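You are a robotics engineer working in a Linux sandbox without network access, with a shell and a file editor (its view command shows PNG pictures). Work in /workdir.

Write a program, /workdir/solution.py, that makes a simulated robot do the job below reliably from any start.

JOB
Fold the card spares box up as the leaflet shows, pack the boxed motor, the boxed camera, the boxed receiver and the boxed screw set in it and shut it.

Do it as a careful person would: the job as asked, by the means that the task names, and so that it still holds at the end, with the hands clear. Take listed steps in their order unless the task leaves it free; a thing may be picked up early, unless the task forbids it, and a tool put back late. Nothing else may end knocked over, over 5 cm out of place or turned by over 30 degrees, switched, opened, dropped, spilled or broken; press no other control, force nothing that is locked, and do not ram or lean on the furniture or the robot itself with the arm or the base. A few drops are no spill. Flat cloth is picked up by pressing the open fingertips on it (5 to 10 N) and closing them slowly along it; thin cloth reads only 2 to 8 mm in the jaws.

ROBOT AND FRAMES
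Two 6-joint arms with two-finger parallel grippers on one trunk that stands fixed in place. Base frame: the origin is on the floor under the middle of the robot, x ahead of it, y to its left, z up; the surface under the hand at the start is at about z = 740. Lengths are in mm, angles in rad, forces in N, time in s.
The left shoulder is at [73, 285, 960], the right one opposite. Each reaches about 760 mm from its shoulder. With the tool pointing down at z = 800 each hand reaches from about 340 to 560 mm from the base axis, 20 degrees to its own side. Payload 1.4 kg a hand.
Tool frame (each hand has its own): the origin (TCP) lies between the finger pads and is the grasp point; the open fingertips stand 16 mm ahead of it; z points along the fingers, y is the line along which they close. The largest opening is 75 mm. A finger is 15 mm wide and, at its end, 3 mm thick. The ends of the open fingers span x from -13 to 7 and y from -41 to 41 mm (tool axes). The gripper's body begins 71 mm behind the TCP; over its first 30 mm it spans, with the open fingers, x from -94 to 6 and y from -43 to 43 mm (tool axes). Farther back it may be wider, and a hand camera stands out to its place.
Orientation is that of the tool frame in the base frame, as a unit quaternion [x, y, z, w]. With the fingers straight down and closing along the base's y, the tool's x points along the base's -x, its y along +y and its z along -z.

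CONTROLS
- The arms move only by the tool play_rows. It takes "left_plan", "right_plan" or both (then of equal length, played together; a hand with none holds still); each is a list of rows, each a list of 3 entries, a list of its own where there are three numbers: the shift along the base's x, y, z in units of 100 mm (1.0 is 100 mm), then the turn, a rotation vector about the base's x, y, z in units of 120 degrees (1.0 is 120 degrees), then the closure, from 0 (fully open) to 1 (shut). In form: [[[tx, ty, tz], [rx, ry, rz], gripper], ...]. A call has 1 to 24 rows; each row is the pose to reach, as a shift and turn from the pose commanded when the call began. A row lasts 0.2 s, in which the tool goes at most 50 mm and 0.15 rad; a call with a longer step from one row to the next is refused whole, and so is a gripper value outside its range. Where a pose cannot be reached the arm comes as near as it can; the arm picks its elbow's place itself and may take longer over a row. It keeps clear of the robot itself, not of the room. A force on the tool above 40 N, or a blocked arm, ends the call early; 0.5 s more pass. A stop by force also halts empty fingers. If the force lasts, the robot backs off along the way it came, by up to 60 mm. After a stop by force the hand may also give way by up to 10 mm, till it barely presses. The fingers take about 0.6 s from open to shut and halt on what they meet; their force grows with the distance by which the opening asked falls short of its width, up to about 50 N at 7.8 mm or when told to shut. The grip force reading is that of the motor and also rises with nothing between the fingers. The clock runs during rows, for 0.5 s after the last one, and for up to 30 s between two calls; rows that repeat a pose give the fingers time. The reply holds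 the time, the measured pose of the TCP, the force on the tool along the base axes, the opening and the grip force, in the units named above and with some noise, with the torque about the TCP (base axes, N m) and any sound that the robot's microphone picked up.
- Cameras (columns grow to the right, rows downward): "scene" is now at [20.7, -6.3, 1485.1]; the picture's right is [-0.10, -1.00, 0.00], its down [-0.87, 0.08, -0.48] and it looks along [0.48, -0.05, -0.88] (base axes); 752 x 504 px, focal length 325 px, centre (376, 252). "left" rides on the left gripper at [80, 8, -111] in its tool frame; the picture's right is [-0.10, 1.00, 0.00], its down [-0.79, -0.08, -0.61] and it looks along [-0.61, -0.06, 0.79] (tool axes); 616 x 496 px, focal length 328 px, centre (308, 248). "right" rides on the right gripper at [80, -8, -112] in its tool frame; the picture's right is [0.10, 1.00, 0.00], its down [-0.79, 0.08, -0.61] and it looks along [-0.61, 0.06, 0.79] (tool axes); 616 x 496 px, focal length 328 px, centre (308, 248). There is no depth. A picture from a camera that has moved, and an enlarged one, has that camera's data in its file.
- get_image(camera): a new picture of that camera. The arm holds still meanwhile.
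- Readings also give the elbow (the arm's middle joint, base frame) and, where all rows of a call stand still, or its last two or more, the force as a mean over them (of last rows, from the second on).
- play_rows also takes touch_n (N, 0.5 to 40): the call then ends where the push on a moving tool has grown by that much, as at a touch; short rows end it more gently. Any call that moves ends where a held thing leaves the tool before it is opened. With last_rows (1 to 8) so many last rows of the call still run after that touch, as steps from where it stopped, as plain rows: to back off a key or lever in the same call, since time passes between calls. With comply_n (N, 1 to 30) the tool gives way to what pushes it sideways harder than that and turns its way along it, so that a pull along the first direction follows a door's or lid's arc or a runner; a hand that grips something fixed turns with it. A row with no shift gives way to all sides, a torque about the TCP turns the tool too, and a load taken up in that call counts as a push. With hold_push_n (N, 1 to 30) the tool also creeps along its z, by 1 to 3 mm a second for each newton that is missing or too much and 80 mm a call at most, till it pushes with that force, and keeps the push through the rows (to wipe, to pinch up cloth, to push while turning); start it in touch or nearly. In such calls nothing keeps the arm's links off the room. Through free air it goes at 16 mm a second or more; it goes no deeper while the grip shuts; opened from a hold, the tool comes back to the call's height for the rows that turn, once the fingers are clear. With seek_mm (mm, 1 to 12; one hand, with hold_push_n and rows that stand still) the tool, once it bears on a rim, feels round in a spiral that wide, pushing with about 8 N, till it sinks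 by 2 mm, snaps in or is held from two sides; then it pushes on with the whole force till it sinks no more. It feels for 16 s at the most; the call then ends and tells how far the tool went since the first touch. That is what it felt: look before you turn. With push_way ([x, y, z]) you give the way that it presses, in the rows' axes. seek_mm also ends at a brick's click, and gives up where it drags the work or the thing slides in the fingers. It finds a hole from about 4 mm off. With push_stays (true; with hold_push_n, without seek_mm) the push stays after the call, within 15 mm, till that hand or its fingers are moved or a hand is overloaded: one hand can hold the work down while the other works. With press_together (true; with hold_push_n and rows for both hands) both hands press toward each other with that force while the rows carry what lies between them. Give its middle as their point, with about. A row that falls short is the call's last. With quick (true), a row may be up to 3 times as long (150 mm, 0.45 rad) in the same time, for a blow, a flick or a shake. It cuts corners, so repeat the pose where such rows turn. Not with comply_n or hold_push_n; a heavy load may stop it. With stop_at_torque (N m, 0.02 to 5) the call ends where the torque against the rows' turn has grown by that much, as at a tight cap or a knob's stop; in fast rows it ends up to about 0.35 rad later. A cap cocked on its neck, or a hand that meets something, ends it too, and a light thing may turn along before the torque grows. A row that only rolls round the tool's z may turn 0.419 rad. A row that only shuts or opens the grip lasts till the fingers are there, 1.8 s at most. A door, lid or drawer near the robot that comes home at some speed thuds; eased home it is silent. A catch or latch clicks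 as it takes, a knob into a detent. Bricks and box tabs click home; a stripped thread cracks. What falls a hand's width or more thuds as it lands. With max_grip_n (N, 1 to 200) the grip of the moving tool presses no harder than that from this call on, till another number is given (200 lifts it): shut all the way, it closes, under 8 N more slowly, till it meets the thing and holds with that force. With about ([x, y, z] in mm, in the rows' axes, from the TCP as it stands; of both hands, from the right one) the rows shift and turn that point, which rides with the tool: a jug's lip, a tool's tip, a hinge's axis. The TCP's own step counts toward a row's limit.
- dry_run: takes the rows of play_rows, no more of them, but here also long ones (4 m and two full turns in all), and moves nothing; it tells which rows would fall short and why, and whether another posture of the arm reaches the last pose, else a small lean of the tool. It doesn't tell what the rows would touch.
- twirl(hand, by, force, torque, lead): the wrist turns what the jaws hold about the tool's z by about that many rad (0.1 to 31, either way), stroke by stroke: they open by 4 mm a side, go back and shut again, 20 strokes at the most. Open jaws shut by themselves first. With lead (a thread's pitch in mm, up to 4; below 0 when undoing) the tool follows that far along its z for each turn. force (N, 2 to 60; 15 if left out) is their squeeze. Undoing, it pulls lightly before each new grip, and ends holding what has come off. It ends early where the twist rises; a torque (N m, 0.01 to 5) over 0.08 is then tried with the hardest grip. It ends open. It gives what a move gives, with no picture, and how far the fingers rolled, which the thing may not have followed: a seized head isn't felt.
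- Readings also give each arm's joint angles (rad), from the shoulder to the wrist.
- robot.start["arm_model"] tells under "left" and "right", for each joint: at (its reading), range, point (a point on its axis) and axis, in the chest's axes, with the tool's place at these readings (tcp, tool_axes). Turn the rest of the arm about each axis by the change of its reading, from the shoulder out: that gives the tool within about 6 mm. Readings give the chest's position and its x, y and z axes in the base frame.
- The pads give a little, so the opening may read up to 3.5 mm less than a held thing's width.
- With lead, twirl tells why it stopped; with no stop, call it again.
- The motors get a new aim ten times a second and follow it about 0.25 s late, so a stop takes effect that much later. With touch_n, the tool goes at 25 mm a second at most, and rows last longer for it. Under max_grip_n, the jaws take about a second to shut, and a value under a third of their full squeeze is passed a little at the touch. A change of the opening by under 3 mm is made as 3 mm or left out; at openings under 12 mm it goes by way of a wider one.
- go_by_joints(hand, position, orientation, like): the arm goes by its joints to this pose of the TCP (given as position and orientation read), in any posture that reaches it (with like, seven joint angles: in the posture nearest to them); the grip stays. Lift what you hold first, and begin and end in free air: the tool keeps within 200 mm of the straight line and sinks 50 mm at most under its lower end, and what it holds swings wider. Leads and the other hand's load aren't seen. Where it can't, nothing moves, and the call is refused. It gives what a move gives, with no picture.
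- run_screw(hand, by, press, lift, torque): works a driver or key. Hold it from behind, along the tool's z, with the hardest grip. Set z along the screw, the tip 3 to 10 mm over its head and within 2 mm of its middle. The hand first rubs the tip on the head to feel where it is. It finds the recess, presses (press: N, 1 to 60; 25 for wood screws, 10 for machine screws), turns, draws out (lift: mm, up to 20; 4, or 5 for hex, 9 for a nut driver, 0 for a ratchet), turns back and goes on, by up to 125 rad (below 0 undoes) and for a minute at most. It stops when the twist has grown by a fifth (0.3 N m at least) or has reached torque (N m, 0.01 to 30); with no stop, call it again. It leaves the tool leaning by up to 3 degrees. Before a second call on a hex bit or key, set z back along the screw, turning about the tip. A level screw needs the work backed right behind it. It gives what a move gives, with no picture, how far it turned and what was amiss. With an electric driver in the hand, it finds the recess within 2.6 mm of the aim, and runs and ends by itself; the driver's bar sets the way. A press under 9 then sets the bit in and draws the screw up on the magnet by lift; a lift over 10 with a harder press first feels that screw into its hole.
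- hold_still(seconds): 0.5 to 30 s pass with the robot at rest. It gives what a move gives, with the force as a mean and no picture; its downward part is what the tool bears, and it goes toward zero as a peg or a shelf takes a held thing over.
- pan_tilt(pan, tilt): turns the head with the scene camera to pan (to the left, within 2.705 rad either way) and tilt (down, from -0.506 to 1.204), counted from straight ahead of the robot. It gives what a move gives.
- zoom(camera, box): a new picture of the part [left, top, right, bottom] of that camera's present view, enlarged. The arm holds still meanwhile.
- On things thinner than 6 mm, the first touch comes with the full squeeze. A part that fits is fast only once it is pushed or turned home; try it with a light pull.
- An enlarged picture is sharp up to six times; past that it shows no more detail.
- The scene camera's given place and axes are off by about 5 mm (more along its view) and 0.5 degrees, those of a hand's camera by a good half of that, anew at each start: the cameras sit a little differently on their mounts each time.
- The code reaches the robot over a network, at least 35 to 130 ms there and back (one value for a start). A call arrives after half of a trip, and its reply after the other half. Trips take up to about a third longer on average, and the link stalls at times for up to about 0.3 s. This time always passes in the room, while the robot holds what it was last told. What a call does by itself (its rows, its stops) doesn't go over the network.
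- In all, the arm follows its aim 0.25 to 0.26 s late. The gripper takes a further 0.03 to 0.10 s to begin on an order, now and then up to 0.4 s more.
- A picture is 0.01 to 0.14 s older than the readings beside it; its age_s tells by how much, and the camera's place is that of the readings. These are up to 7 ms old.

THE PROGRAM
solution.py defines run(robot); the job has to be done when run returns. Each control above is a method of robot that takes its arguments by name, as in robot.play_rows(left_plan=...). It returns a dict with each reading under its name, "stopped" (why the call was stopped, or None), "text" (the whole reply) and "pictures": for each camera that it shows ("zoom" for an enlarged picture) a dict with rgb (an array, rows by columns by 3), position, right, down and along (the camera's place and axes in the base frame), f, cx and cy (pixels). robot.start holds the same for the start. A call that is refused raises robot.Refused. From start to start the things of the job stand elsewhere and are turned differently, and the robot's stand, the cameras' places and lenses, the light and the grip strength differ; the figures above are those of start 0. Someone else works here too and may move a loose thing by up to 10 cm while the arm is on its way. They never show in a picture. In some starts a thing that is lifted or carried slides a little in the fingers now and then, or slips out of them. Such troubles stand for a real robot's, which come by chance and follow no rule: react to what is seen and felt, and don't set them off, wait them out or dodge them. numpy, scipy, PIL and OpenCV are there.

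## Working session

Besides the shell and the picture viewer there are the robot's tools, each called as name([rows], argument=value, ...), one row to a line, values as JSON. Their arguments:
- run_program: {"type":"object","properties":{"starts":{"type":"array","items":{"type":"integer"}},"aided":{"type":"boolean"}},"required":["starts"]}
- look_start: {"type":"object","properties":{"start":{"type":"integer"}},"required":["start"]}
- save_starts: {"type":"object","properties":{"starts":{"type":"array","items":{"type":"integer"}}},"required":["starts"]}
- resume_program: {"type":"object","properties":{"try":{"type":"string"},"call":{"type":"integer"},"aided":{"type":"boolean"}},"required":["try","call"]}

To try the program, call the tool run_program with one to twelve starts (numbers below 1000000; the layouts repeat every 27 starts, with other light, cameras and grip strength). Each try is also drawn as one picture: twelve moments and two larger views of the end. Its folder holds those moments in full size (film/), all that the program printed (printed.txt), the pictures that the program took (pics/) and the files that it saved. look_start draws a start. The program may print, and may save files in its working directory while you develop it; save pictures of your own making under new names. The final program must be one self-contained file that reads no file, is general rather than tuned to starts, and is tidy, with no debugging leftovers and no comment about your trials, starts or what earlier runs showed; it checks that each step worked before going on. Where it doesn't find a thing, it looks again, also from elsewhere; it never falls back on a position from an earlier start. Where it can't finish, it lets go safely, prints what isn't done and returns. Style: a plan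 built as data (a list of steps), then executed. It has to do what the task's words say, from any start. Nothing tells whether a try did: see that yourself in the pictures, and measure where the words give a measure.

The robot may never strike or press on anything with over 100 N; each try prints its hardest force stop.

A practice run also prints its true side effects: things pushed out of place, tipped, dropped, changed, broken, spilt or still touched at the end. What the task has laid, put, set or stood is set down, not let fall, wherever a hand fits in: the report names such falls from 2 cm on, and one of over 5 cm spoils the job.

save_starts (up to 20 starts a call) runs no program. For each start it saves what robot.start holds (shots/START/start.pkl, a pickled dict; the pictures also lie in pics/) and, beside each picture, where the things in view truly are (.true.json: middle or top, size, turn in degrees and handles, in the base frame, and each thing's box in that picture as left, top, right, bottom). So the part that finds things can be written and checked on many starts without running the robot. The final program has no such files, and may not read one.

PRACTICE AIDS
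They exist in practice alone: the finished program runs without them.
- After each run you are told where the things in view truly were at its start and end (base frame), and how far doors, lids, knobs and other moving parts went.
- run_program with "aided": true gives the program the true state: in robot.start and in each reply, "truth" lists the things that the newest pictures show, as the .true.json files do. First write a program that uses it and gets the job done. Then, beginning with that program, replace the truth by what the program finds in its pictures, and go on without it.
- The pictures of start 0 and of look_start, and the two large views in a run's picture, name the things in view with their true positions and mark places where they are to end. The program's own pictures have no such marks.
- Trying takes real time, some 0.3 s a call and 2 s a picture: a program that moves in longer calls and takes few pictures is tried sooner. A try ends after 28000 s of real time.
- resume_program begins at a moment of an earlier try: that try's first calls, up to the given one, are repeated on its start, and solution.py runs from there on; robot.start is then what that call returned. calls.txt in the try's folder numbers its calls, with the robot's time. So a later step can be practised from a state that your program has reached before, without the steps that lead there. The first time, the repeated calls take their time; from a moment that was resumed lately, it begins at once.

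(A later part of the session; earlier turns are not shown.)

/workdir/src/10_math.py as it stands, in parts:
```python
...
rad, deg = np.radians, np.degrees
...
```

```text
truly, parts that move: card spares box right front ear turns from 90 (shut) to 0 (open) degrees: -0 at the start, -27.2 to 156.7 on the way, 89.6 at the end; card spares box front wall turns from 90 (shut) to 0 (open) degrees: -0 at the start, -0 to 95.8 on the way, 89.4 at the end; card spares box wall top turns from 90 (shut) to 0 (open) degrees: -0 at the start, -0 to 97.7 on the way, 94.9 at the end; card spares box inner wall turns from 90 (shut) to 0 (open) degrees: 0 at the start, 0 to 109.3 on the way, 85.5 at the end; card spares box right side turns from 90 (shut) to 0 (open) degrees: 0 at the start, 0 to 147.4 on the way, 89.8 at the end; card spares box right back ear turns from 90 (shut) to 0 (open) degrees: 0 at the start, -27.7 to 167.3 on the way, 89.3 at the end; card spares box left front ear turns from 90 (shut) to 0 (open) degrees: -0 at the start, -22.7 to 144.3 on the way, 89.6 at the end; card spares box back wall turns from 90 (shut) to 0 (open) degrees: -0 at the start, -0 to 90.7 on the way, 87.2 at the end
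pack the boxed screw set: the right hand did not get hold of the boxed screw set
The box is folded, packed and shut.

start 239: the program ran to its end; ended at 1180 s after 454 calls; force stops 0; side effects: none; picture: runs/084_start239/film.png
truly, at the start (base frame, mm): card spares box middle [451.0, 51.0, 741.0], turned -94.0 degrees; boxed motor middle [341.0, -156.0, 759.0], turned -106.0 degrees; card spares box inside top [453.0, 51.0, 743.0], turned -94.0 degrees; boxed camera middle [322.0, -244.0, 758.0], turned -99.0 degrees; boxed receiver middle [431.0, -178.0, 754.0], turned -106.0 degrees; boxed screw set middle [411.0, -266.0, 755.0], turned -99.0 degrees; order tray middle [376.0, -211.0, 745.0], turned -103.0 degrees; card spares box inner wall middle [301.0, 62.0, 741.0], turned to 0.0 degrees (shut 90.0, open 0.0); card spares box wall top middle [326.0, 61.0, 741.0], turned to -0.0 degrees (shut 90.0, open 0.0); card spares box front wall middle [352.0, 59.0, 741.0], turned to -0.0 degrees (shut 90.0, open 0.0); card spares box right front ear middle [341.0, -60.0, 741.0], turned to -0.0 degrees (shut 90.0, open 0.0); card spares box left front ear middle [359.0, 177.0, 741.0], turned to -0.0 degrees (shut 90.0, open 0.0); card spares box right side middle [442.0, -68.0, 741.0], turned to 0.0 degrees (shut 90.0, open 0.0); card spares box left side middle [460.0, 170.0, 741.0], turned to 0.0 degrees (shut 90.0, open 0.0); card spares box right back ear middle [540.0, -75.0, 741.0], turned to 0.0 degrees (shut 90.0, open 0.0); card spares box back wall middle [550.0, 43.0, 741.0], turned to -0.0 degrees (shut 90.0, open 0.0)
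truly, at the end (base frame, mm): card spares box middle [353.0, 66.0, 742.0], turned -90.0 degrees; boxed motor middle [332.0, 103.0, 758.0], turned -91.0 degrees; card spares box inside top [355.0, 66.0, 743.0], turned -90.0 degrees; boxed receiver middle [391.0, 104.0, 753.0], turned -91.0 degrees; boxed screw set middle [390.0, 30.0, 754.0], turned -90.0 degrees; order tray middle [376.0, -211.0, 745.0], turned -103.0 degrees; card spares box left side middle [354.0, 162.0, 764.0], turned to 89.9 degrees (shut 90.0, open 0.0); card spares box left lid wing middle [358.0, 158.0, 766.0], turned to 87.9 degrees (shut 90.0, open 0.0); card spares box left front ear middle [280.0, 134.0, 764.0], turned to 89.6 degrees (shut 90.0, open 0.0); card spares box left back ear middle [427.0, 136.0, 764.0], turned to 89.4 degrees (shut 90.0, open 0.0); card spares box wall top middle [279.0, 66.0, 786.0], turned to 95.1 degrees (shut 90.0, open 0.0); card spares box lid middle [360.0, 66.0, 783.0], turned to 95.3 degrees (shut 90.0, open 0.0); card spares box front wall middle [276.0, 66.0, 764.0], turned to 89.4 degrees (shut 90.0, open 0.0); card spares box inner wall middle [283.0, 66.0, 764.0], turned to 85.5 degrees (shut 90.0, open 0.0); card spares box lid flap middle [287.0, 66.0, 762.0], turned to 82.5 degrees (shut 90.0, open 0.0); landing pad middle [607.0, -363.0, 764.0], its own corners [[616.0, -369.0, 741.0], [533.0, -275.0, 750.0], [596.0, -312.0, 830.0], [711.0, -477.0, 741.0]], 19% lying open
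truly, parts that move: card spares box inner wall turns from 90 (shut) to 0 (open) degrees: 0 at the start, 0 to 109.3 on the way, 85.5 at the end; card spares box wall top turns from 90 (shut) to 0 (open) degrees: -0 at the start, -0 to 97.7 on the way, 95.1 at the end; card spares box front wall turns from 90 (shut) to 0 (open) degrees: -0 at the start, -0 to 95.7 on the way, 89.4 at the end; card spares box right front ear turns from 90 (shut) to 0 (open) degrees: -0 at the start, -25.9 to 156.7 on the way, 89.6 at the end; card spares box left front ear turns from 90 (shut) to 0 (open) degrees: -0 at the start, -19.7 to 137.3 on the way, 89.6 at the end; card spares box right side turns from 90 (shut) to 0 (open) degrees: 0 at the start, 0 to 147 on the way, 89.8 at the end; card spares box left side turns from 90 (shut) to 0 (open) degrees: 0 at the start, 0 to 144.7 on the way, 89.9 at the end; card spares box right back ear turns from 90 (shut) to 0 (open) degrees: 0 at the start, -26.4 to 170.1 on the way, 89.4 at the end
The box is folded, packed and shut.
```

```bash
cd /workdir && mkdir -p keep/084 && cp -r runs/084_* keep/084/
cat runs/084_start232/printed.txt | head; ls runs/084_start232/pics/*.png | tail -32 | xargs -n1 basename | tr '\n' ' '; python3 dev/m.py 084_start232 5 380 385-520
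```

```text
Not done: pack the boxed camera; pack the boxed receiver; pack the boxed screw set; shut the lid; press the front wall home
345_zoom.png 352_zoom.png 374_zoom.png 381_zoom.png 397_zoom.png 398_zoom.png 402_right.png 412_zoom.png 413_zoom.png 414_zoom.png 415_zoom.png 416_zoom.png 420_right.png 430_zoom.png 431_zoom.png 432_zoom.png 436_right.png 447_zoom.png 448_zoom.png 449_zoom.png 453_right.png 456_zoom.png 470_zoom.png 474_right.png 484_zoom.png 485_zoom.png 486_zoom.png 491_right.png 501_zoom.png 505_right.png 516_zoom.png 517_zoom.png /workdir/runs/084_start232 28 (1900, 1524)
```

View /workdir/pics/m.png

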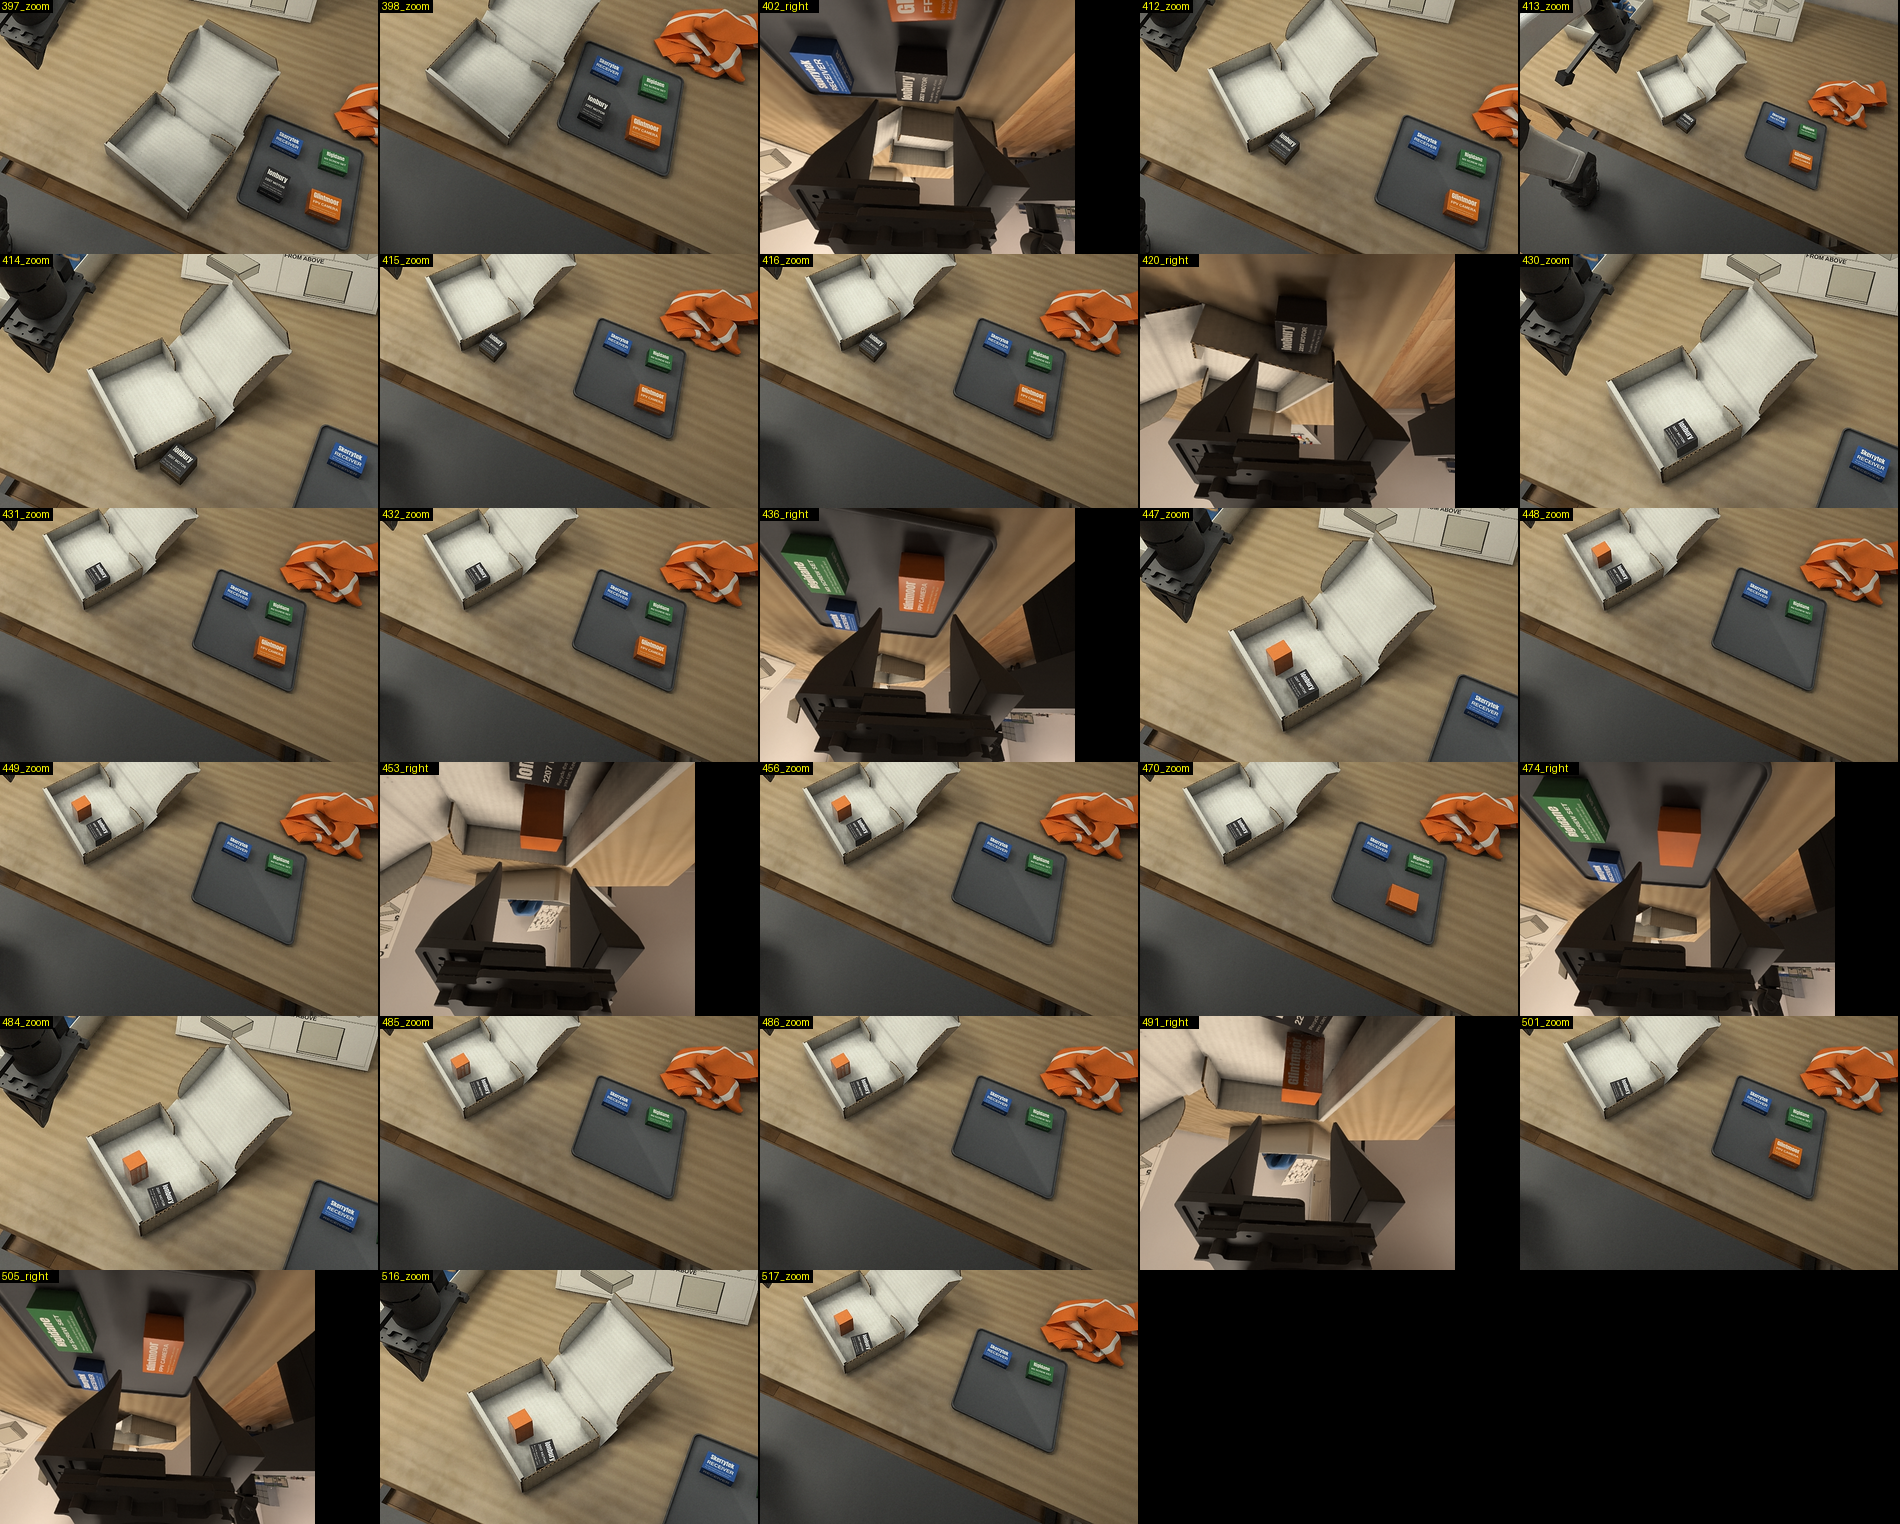

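```bash
cd /workdir && ls runs/084_start236/pics/*.png | xargs -n1 basename | tr '\n' ' ' | sed 's/_zoom.png//g; s/.png//g'; python3 dev/m.py 084_start236 5 330 175-300 498-540
```

```text
000_left 000_right 000_scene 002 003 004 007_left 009_left 012_left 014_left 017_left 019_left 022_left 024_left 027 030_right 032_right 035_right 037_right 040_right 042_right 045_right 047_right 051 054 065 075 112 133 148 164 178 193 219 228 250 264 278 286 301 308 326 334 355 363 384 392 407 408 413_right 422 423 424 428_right 438 439 440 444_right 454 455 456 460_right 469 470 478 487 494 510 518 /workdir/runs/084_start236 10 (1650, 442)
```

View /workdir/pics/m.png

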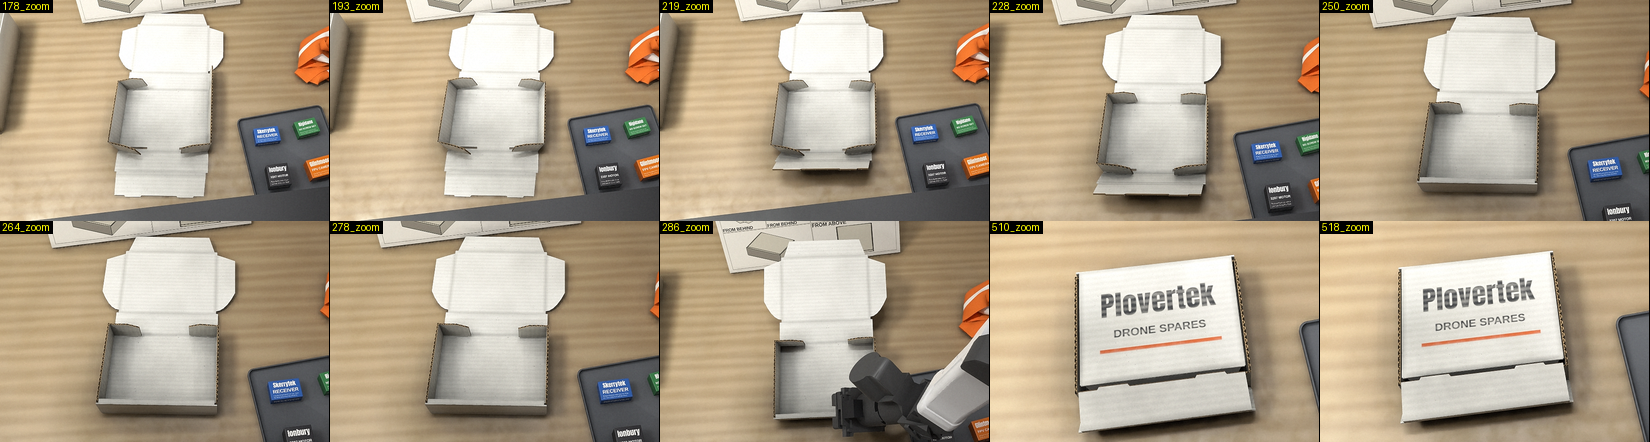

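```bash
cd /workdir; ls; wc -l src/*; ls keep/084 | head -30
```

```text
dev
keep
pics
runs
shots
solution.py
src
start0
    73 src/10_math.py
   293 src/20_arm.py
   111 src/25_box.py
   158 src/30_vision.py
   201 src/35_track.py
   145 src/37_parts.py
   117 src/40_calib.py
    70 src/45_work.py
   458 src/50_fold.py
   335 src/55_lid.py
   147 src/60_pack.py
   174 src/70_plan.py
  2282 total
084_start228
084_start229
084_start230
084_start231
084_start232
084_start233
084_start234
084_start235
084_start236
084_start237
084_start238
084_start239
```

```bash
cd /workdir; cat src/45_work.py src/70_plan.py
```

```text
# ---------------------------------------------------------------- keeping track

class Work:
    """What is known of the things of the job, and the looks that keep it up to date.

    box is what the last move should have left, seen what the last look found.
    """

    def __init__(self, robot):
        self.rig = Rig(robot)
        self.box = self.seen = self.tray = self.grasp = None
        self.slip, self.parts, self.handled, self.finished = np.zeros(3), {}, set(), set()

    def place(self, name):
        return places(self.tray, *self.rig.arm.values())[name]

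    def view(self, points, margin):
        """These points and so much around them in a new scene picture, without what the robot hides."""
        camera = self.rig.overview([points + vec(x, y, 0) for x in (-margin, margin) for y in (-margin, margin)])
        return View(camera, points, margin, [PLATE, *(hull for arm in self.rig.arm.values() for hull in arm.hulls())])

    def hand_view(self, points, margin):
        return View(self.rig.look("right"), points, margin, self.rig.arm["right"].hulls()[:1])

    def look(self, held=False, others=None):
        """Find the box and its folds: where they are expected, else all around."""
        known = {**(LOCKED if "click" in self.finished else {}), **(EARS_IN if "closing" in self.finished else {})}
        fixed = list(known) + ([] if held else ["pitch"])
        guesses = [Box(box.middle, box.heading, {**box.folds, **known}, box.pitch * held) for box in (self.box, self.seen)]
        others = others or (SPRUNG if "closing" in self.finished else [])

        def near(guess):
            view = self.view(np.vstack([box_corners(box.moved(guess.middle, guess.heading))[0] for box in guesses]), 40)
            starts = [guess] + [Box(guess.middle, guess.heading, {**guess.folds, **folds}, guess.pitch) for folds in others]
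            fits = [Fit(view, start, fixed).solve() for start in starts]
            return min(fits, key=lambda fit: fit.cost(fit.x, 2) - 40 * (fit is fits[0]))

        fit = near(guesses[0])
        for guess in guesses:
            if fit.match() < 0.5:
                rough = Fit(self.view(box_corners(guess)[0], 140), guess, fixed)
                rough.shift(range(-45, 46, 5), 136, 8)
                fit = max(fit, near(rough.box()), key=Fit.match)
        self.match = fit.match()
        if fit.match() < 0.25:
            raise Failed("the box is not to be seen")
        self.box = self.seen = fit.box()

    def sight(self, names, view=None):
        """Look for parts on and about the tray and in the box; tells whether the first of them was seen."""
        around = [self.tray.at(u, v, 0) for u in (-120, 120) for v in (-120, 120)]
        colours = Colours(view or self.view(np.array(around + [self.box.at(u, 70, 0) for u in (-40, 40)]), 60))
        for name in reversed(names):
            score, part = colours.part(PARTS[name], self.parts.get(name), name in self.handled)
            self.score = score
            found = score > (0.75 if view else 0.96)
            if found:
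                self.parts[name] = part.piled(self.others(name), colours.view.eye) if name == names[0] else part
        return found

    def others(self, name):
        return [part for other, part in self.parts.items() if other != name]

    def still_there(self, name):
        """Whether the right hand's camera sees a part where it is thought to be."""
        last = self.parts[name]
        _, part = Colours(self.hand_view(last.corners(), 100)).part(PARTS[name], last, name in self.handled)
        return norm(part.middle - last.middle) < 12


# ---------------------------------------------------------------- the plan

def places(tray, left, right):
    """Where each part of the job is done: the box's middle and its heading."""
    ahead, side = tray.middle[0] + 50, tray.left_rim()
    spare = np.clip(right.error[9] - 8, 0, max(14, left.error[9] + 25))

    def near(x):
        """No nearer than x, or than the table's edge and the right arm's errors allow."""
        return max(x + spare, tray.middle[0] - 92)

    def fixed(x, y, heading):
        return vec(x, y), rad(heading)

    def turned(x, y, turn):
        """The heading counts from the left arm's line of reach."""
        return vec(x, y), np.arctan2(y - 300, x - 60) + rad(turn)

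    def roomy(middle, heading):
        """Farther out if the left hand needs that to get at the right side past the robot's body."""
        grasp = Box(middle, heading).folded("right side", 40).pinch("right side", *SIDE_GRIPS["right side"])
        return middle + (max(0, BODY_ROOM + 14 - left.body_gap(*grasp)), 0), heading

    return {
        "flat": fixed(np.clip(ahead, 360, 395), side + 168, -8),
        "one side up": roomy(*turned(np.clip(ahead, 365, 395), max(side + 218, 135), 15)),
        "folding": fixed(388 + spare, side + 150, -8),
        "first raise": fixed(near(368), side + 137, -4),
        "tuck": turned(near(325), side + 155, 85),
        "right wing": turned(near(352), 248, -2),
        "left wing": turned(near(350), max(side + 180, 135), 24),
        "second raise": fixed(near(361), side + 145, -8),
        "packing": fixed(near(340), side + 145, -15),
        "shutting": turned(near(358), side + 160, 35),
        "middle": turned(near(345), side + 240, 15),
    }


# A check tells by how much (mm or degrees) the work is better than a step has to leave it.

def finished(thing):
    return lambda work: 0 if thing in work.finished else -np.inf


def lies_at(place):
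    return lambda work: max(-LEEWAY, nearness(work.box, *work.place(place)))


def folded(panel, least):
    return lambda work: work.box.folds[panel] - least


def upright(work):
    return min(work.box.folds[hand + " side"] for hand in HANDS) - 80


def packed(name):
    """A part that fell into the box is taken up again and set down, if the fingers can get at it."""
    def check(work):
        return min(room(work.box, work.parts[name]), 0 if name in work.finished else -1) if work.sight([name]) else -np.inf
    return check


def shut(work):
    """The lid's front edge sinks by 2.5 mm a degree."""
    return 2.5 * (lid_angle(work) - 176)


def lid_straight(work):
    return 0 if lid_angle(work) > AJAR else 18 - work.box.folds["lid"]


# A step whose check gives spare or more beforehand is left out; mending lists what comes before a new try of it.
Step = namedtuple("Step", "name action arguments check spare mending", defaults=(np.inf, ()))
TRIES, LEEWAY = 3, 6.0

LID_FLAPS = [
    Step("fold the tuck in", fold_flap, ("tuck", (-12, 30, 17), (58, 20, -40, -1), 25, 108, 1, 62, "middle"),
         folded("tuck", 45), 0),
    Step("fold the right wing in", fold_flap, ("right wing", (-58, 56, 36), (22, 20, 20, 1), 50, 150, 2, 88),
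         folded("right wing", 81), 0),
    Step("fold the left wing in", fold_flap, ("left wing", (-40, 38, 17), (0, 20, -28, -1), 50, 150, 2, 88),
         folded("left wing", 81), 0),
    Step("stand the lid up again", raise_lid, ("second raise", 16, 93.2, "packing"), folded("back wall", 30), 0),
]

LID_MENDING = [
    Step("seat the front wall", press_home, (), finished("click")),
    Step("lay the lid back", lay_lid_back, (), lid_straight, 0),
    *LID_FLAPS,
]

SHUTTING = Step("shut the lid", shut_lid, (), shut, 0, LID_MENDING)

PLAN = [
    Step("find the blank and the tray", survey, (), finished("survey")),
    Step("lay the blank straight", lay_blank, (), lies_at("flat"), 0),
    Step("fold the left side up", fold_side, ("left side", "one side up"), folded("left side", 72)),
    Step("fold the right side up", fold_side, ("right side", "folding"), folded("right side", 72)),
    Step("fold the left front ear in", fold_ear, ("left", "front"), folded("left front ear", 58)),
    Step("fold the right front ear in", fold_ear, ("right", "front"), folded("right front ear", 58)),
    Step("fold the left back ear in", fold_ear, ("left", "back"), folded("left back ear", 58)),
    Step("fold the right back ear in", fold_ear, ("right", "back"), folded("right back ear", 58)),
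    Step("set the box back in place", set_back, ("folding",), lies_at("folding"), 0),
    Step("raise the front wall", raise_front, (), folded("front wall", 35)),
    Step("set the sides upright", straighten_sides, (), upright),
    Step("roll the inner wall over", roll_front, (), finished("click")),
    Step("firm the left back ear", firm_ear, ("left",), folded("left back ear", 81), 7),
    Step("firm the right back ear", firm_ear, ("right",), folded("right back ear", 81), 7),
    Step("raise the back wall and lid", raise_lid, ("first raise", 18, 129.8), folded("back wall", 30)),
    *LID_FLAPS,
    *[Step("pack the " + name, pack, (name,), packed(name)) for name in PARTS],
    SHUTTING,
    Step("press the front wall home", press_home, (), shut, mending=[SHUTTING]),
]


def retreat(rig):
    """Open both hands where they are, draw them back and park them."""
    for _ in range(3):
        try:
            for hand in HANDS:
                pose = rig.goal(hand)
                if pose[0][2] < TABLE + 200:
                    if 1 < rig.arm[hand].width < 60 and rig.arm[hand].grip > 8:
                        pose = (*pose[:2], min(FULL_OPENING, rig.arm[hand].width + 22))
                    away = drawn_back(pose, 30)
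                    rig.move({hand: [pose[:3]] * 3 + [away, lifted(away, 60)]}, 60, max_grip_n=200)
            park(rig)
            return
        except Stopped:
            pass


def attempt(work, step):
    """Try a step once and look at the outcome; its check's result."""
    try:
        step.action(work, *step.arguments)
        park(work.rig)
    except (Failed, work.rig.robot.Refused) as trouble:
        print("%s: %s" % (step.name, trouble))
        dbg("FAILED", step.name, trouble)
        retreat(work.rig)
    try:
        if work.box:
            work.look()
        return step.check(work)
    except Failed as trouble:
        print("%s: %s" % (step.name, trouble))
        return -np.inf


def execute(work, plan):
    """Do the steps in order, each again while its check fails; returns those that are not done."""
    for index, step in enumerate(plan):
        if step.spare < np.inf and step.check(work) >= step.spare:
            continue
        for count in range(TRIES):
            if count:
                execute(work, step.mending)
            work.mark(step.name + " %d" % count)
            result = attempt(work, step)
            if result >= 0:
                break
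        if result < -LEEWAY:
            return plan[index:]
    return []


def run(robot):
    left = execute(Work(robot), PLAN)
    print("Not done: " + "; ".join(step.name for step in left) if left else "The box is folded, packed and shut.")
```

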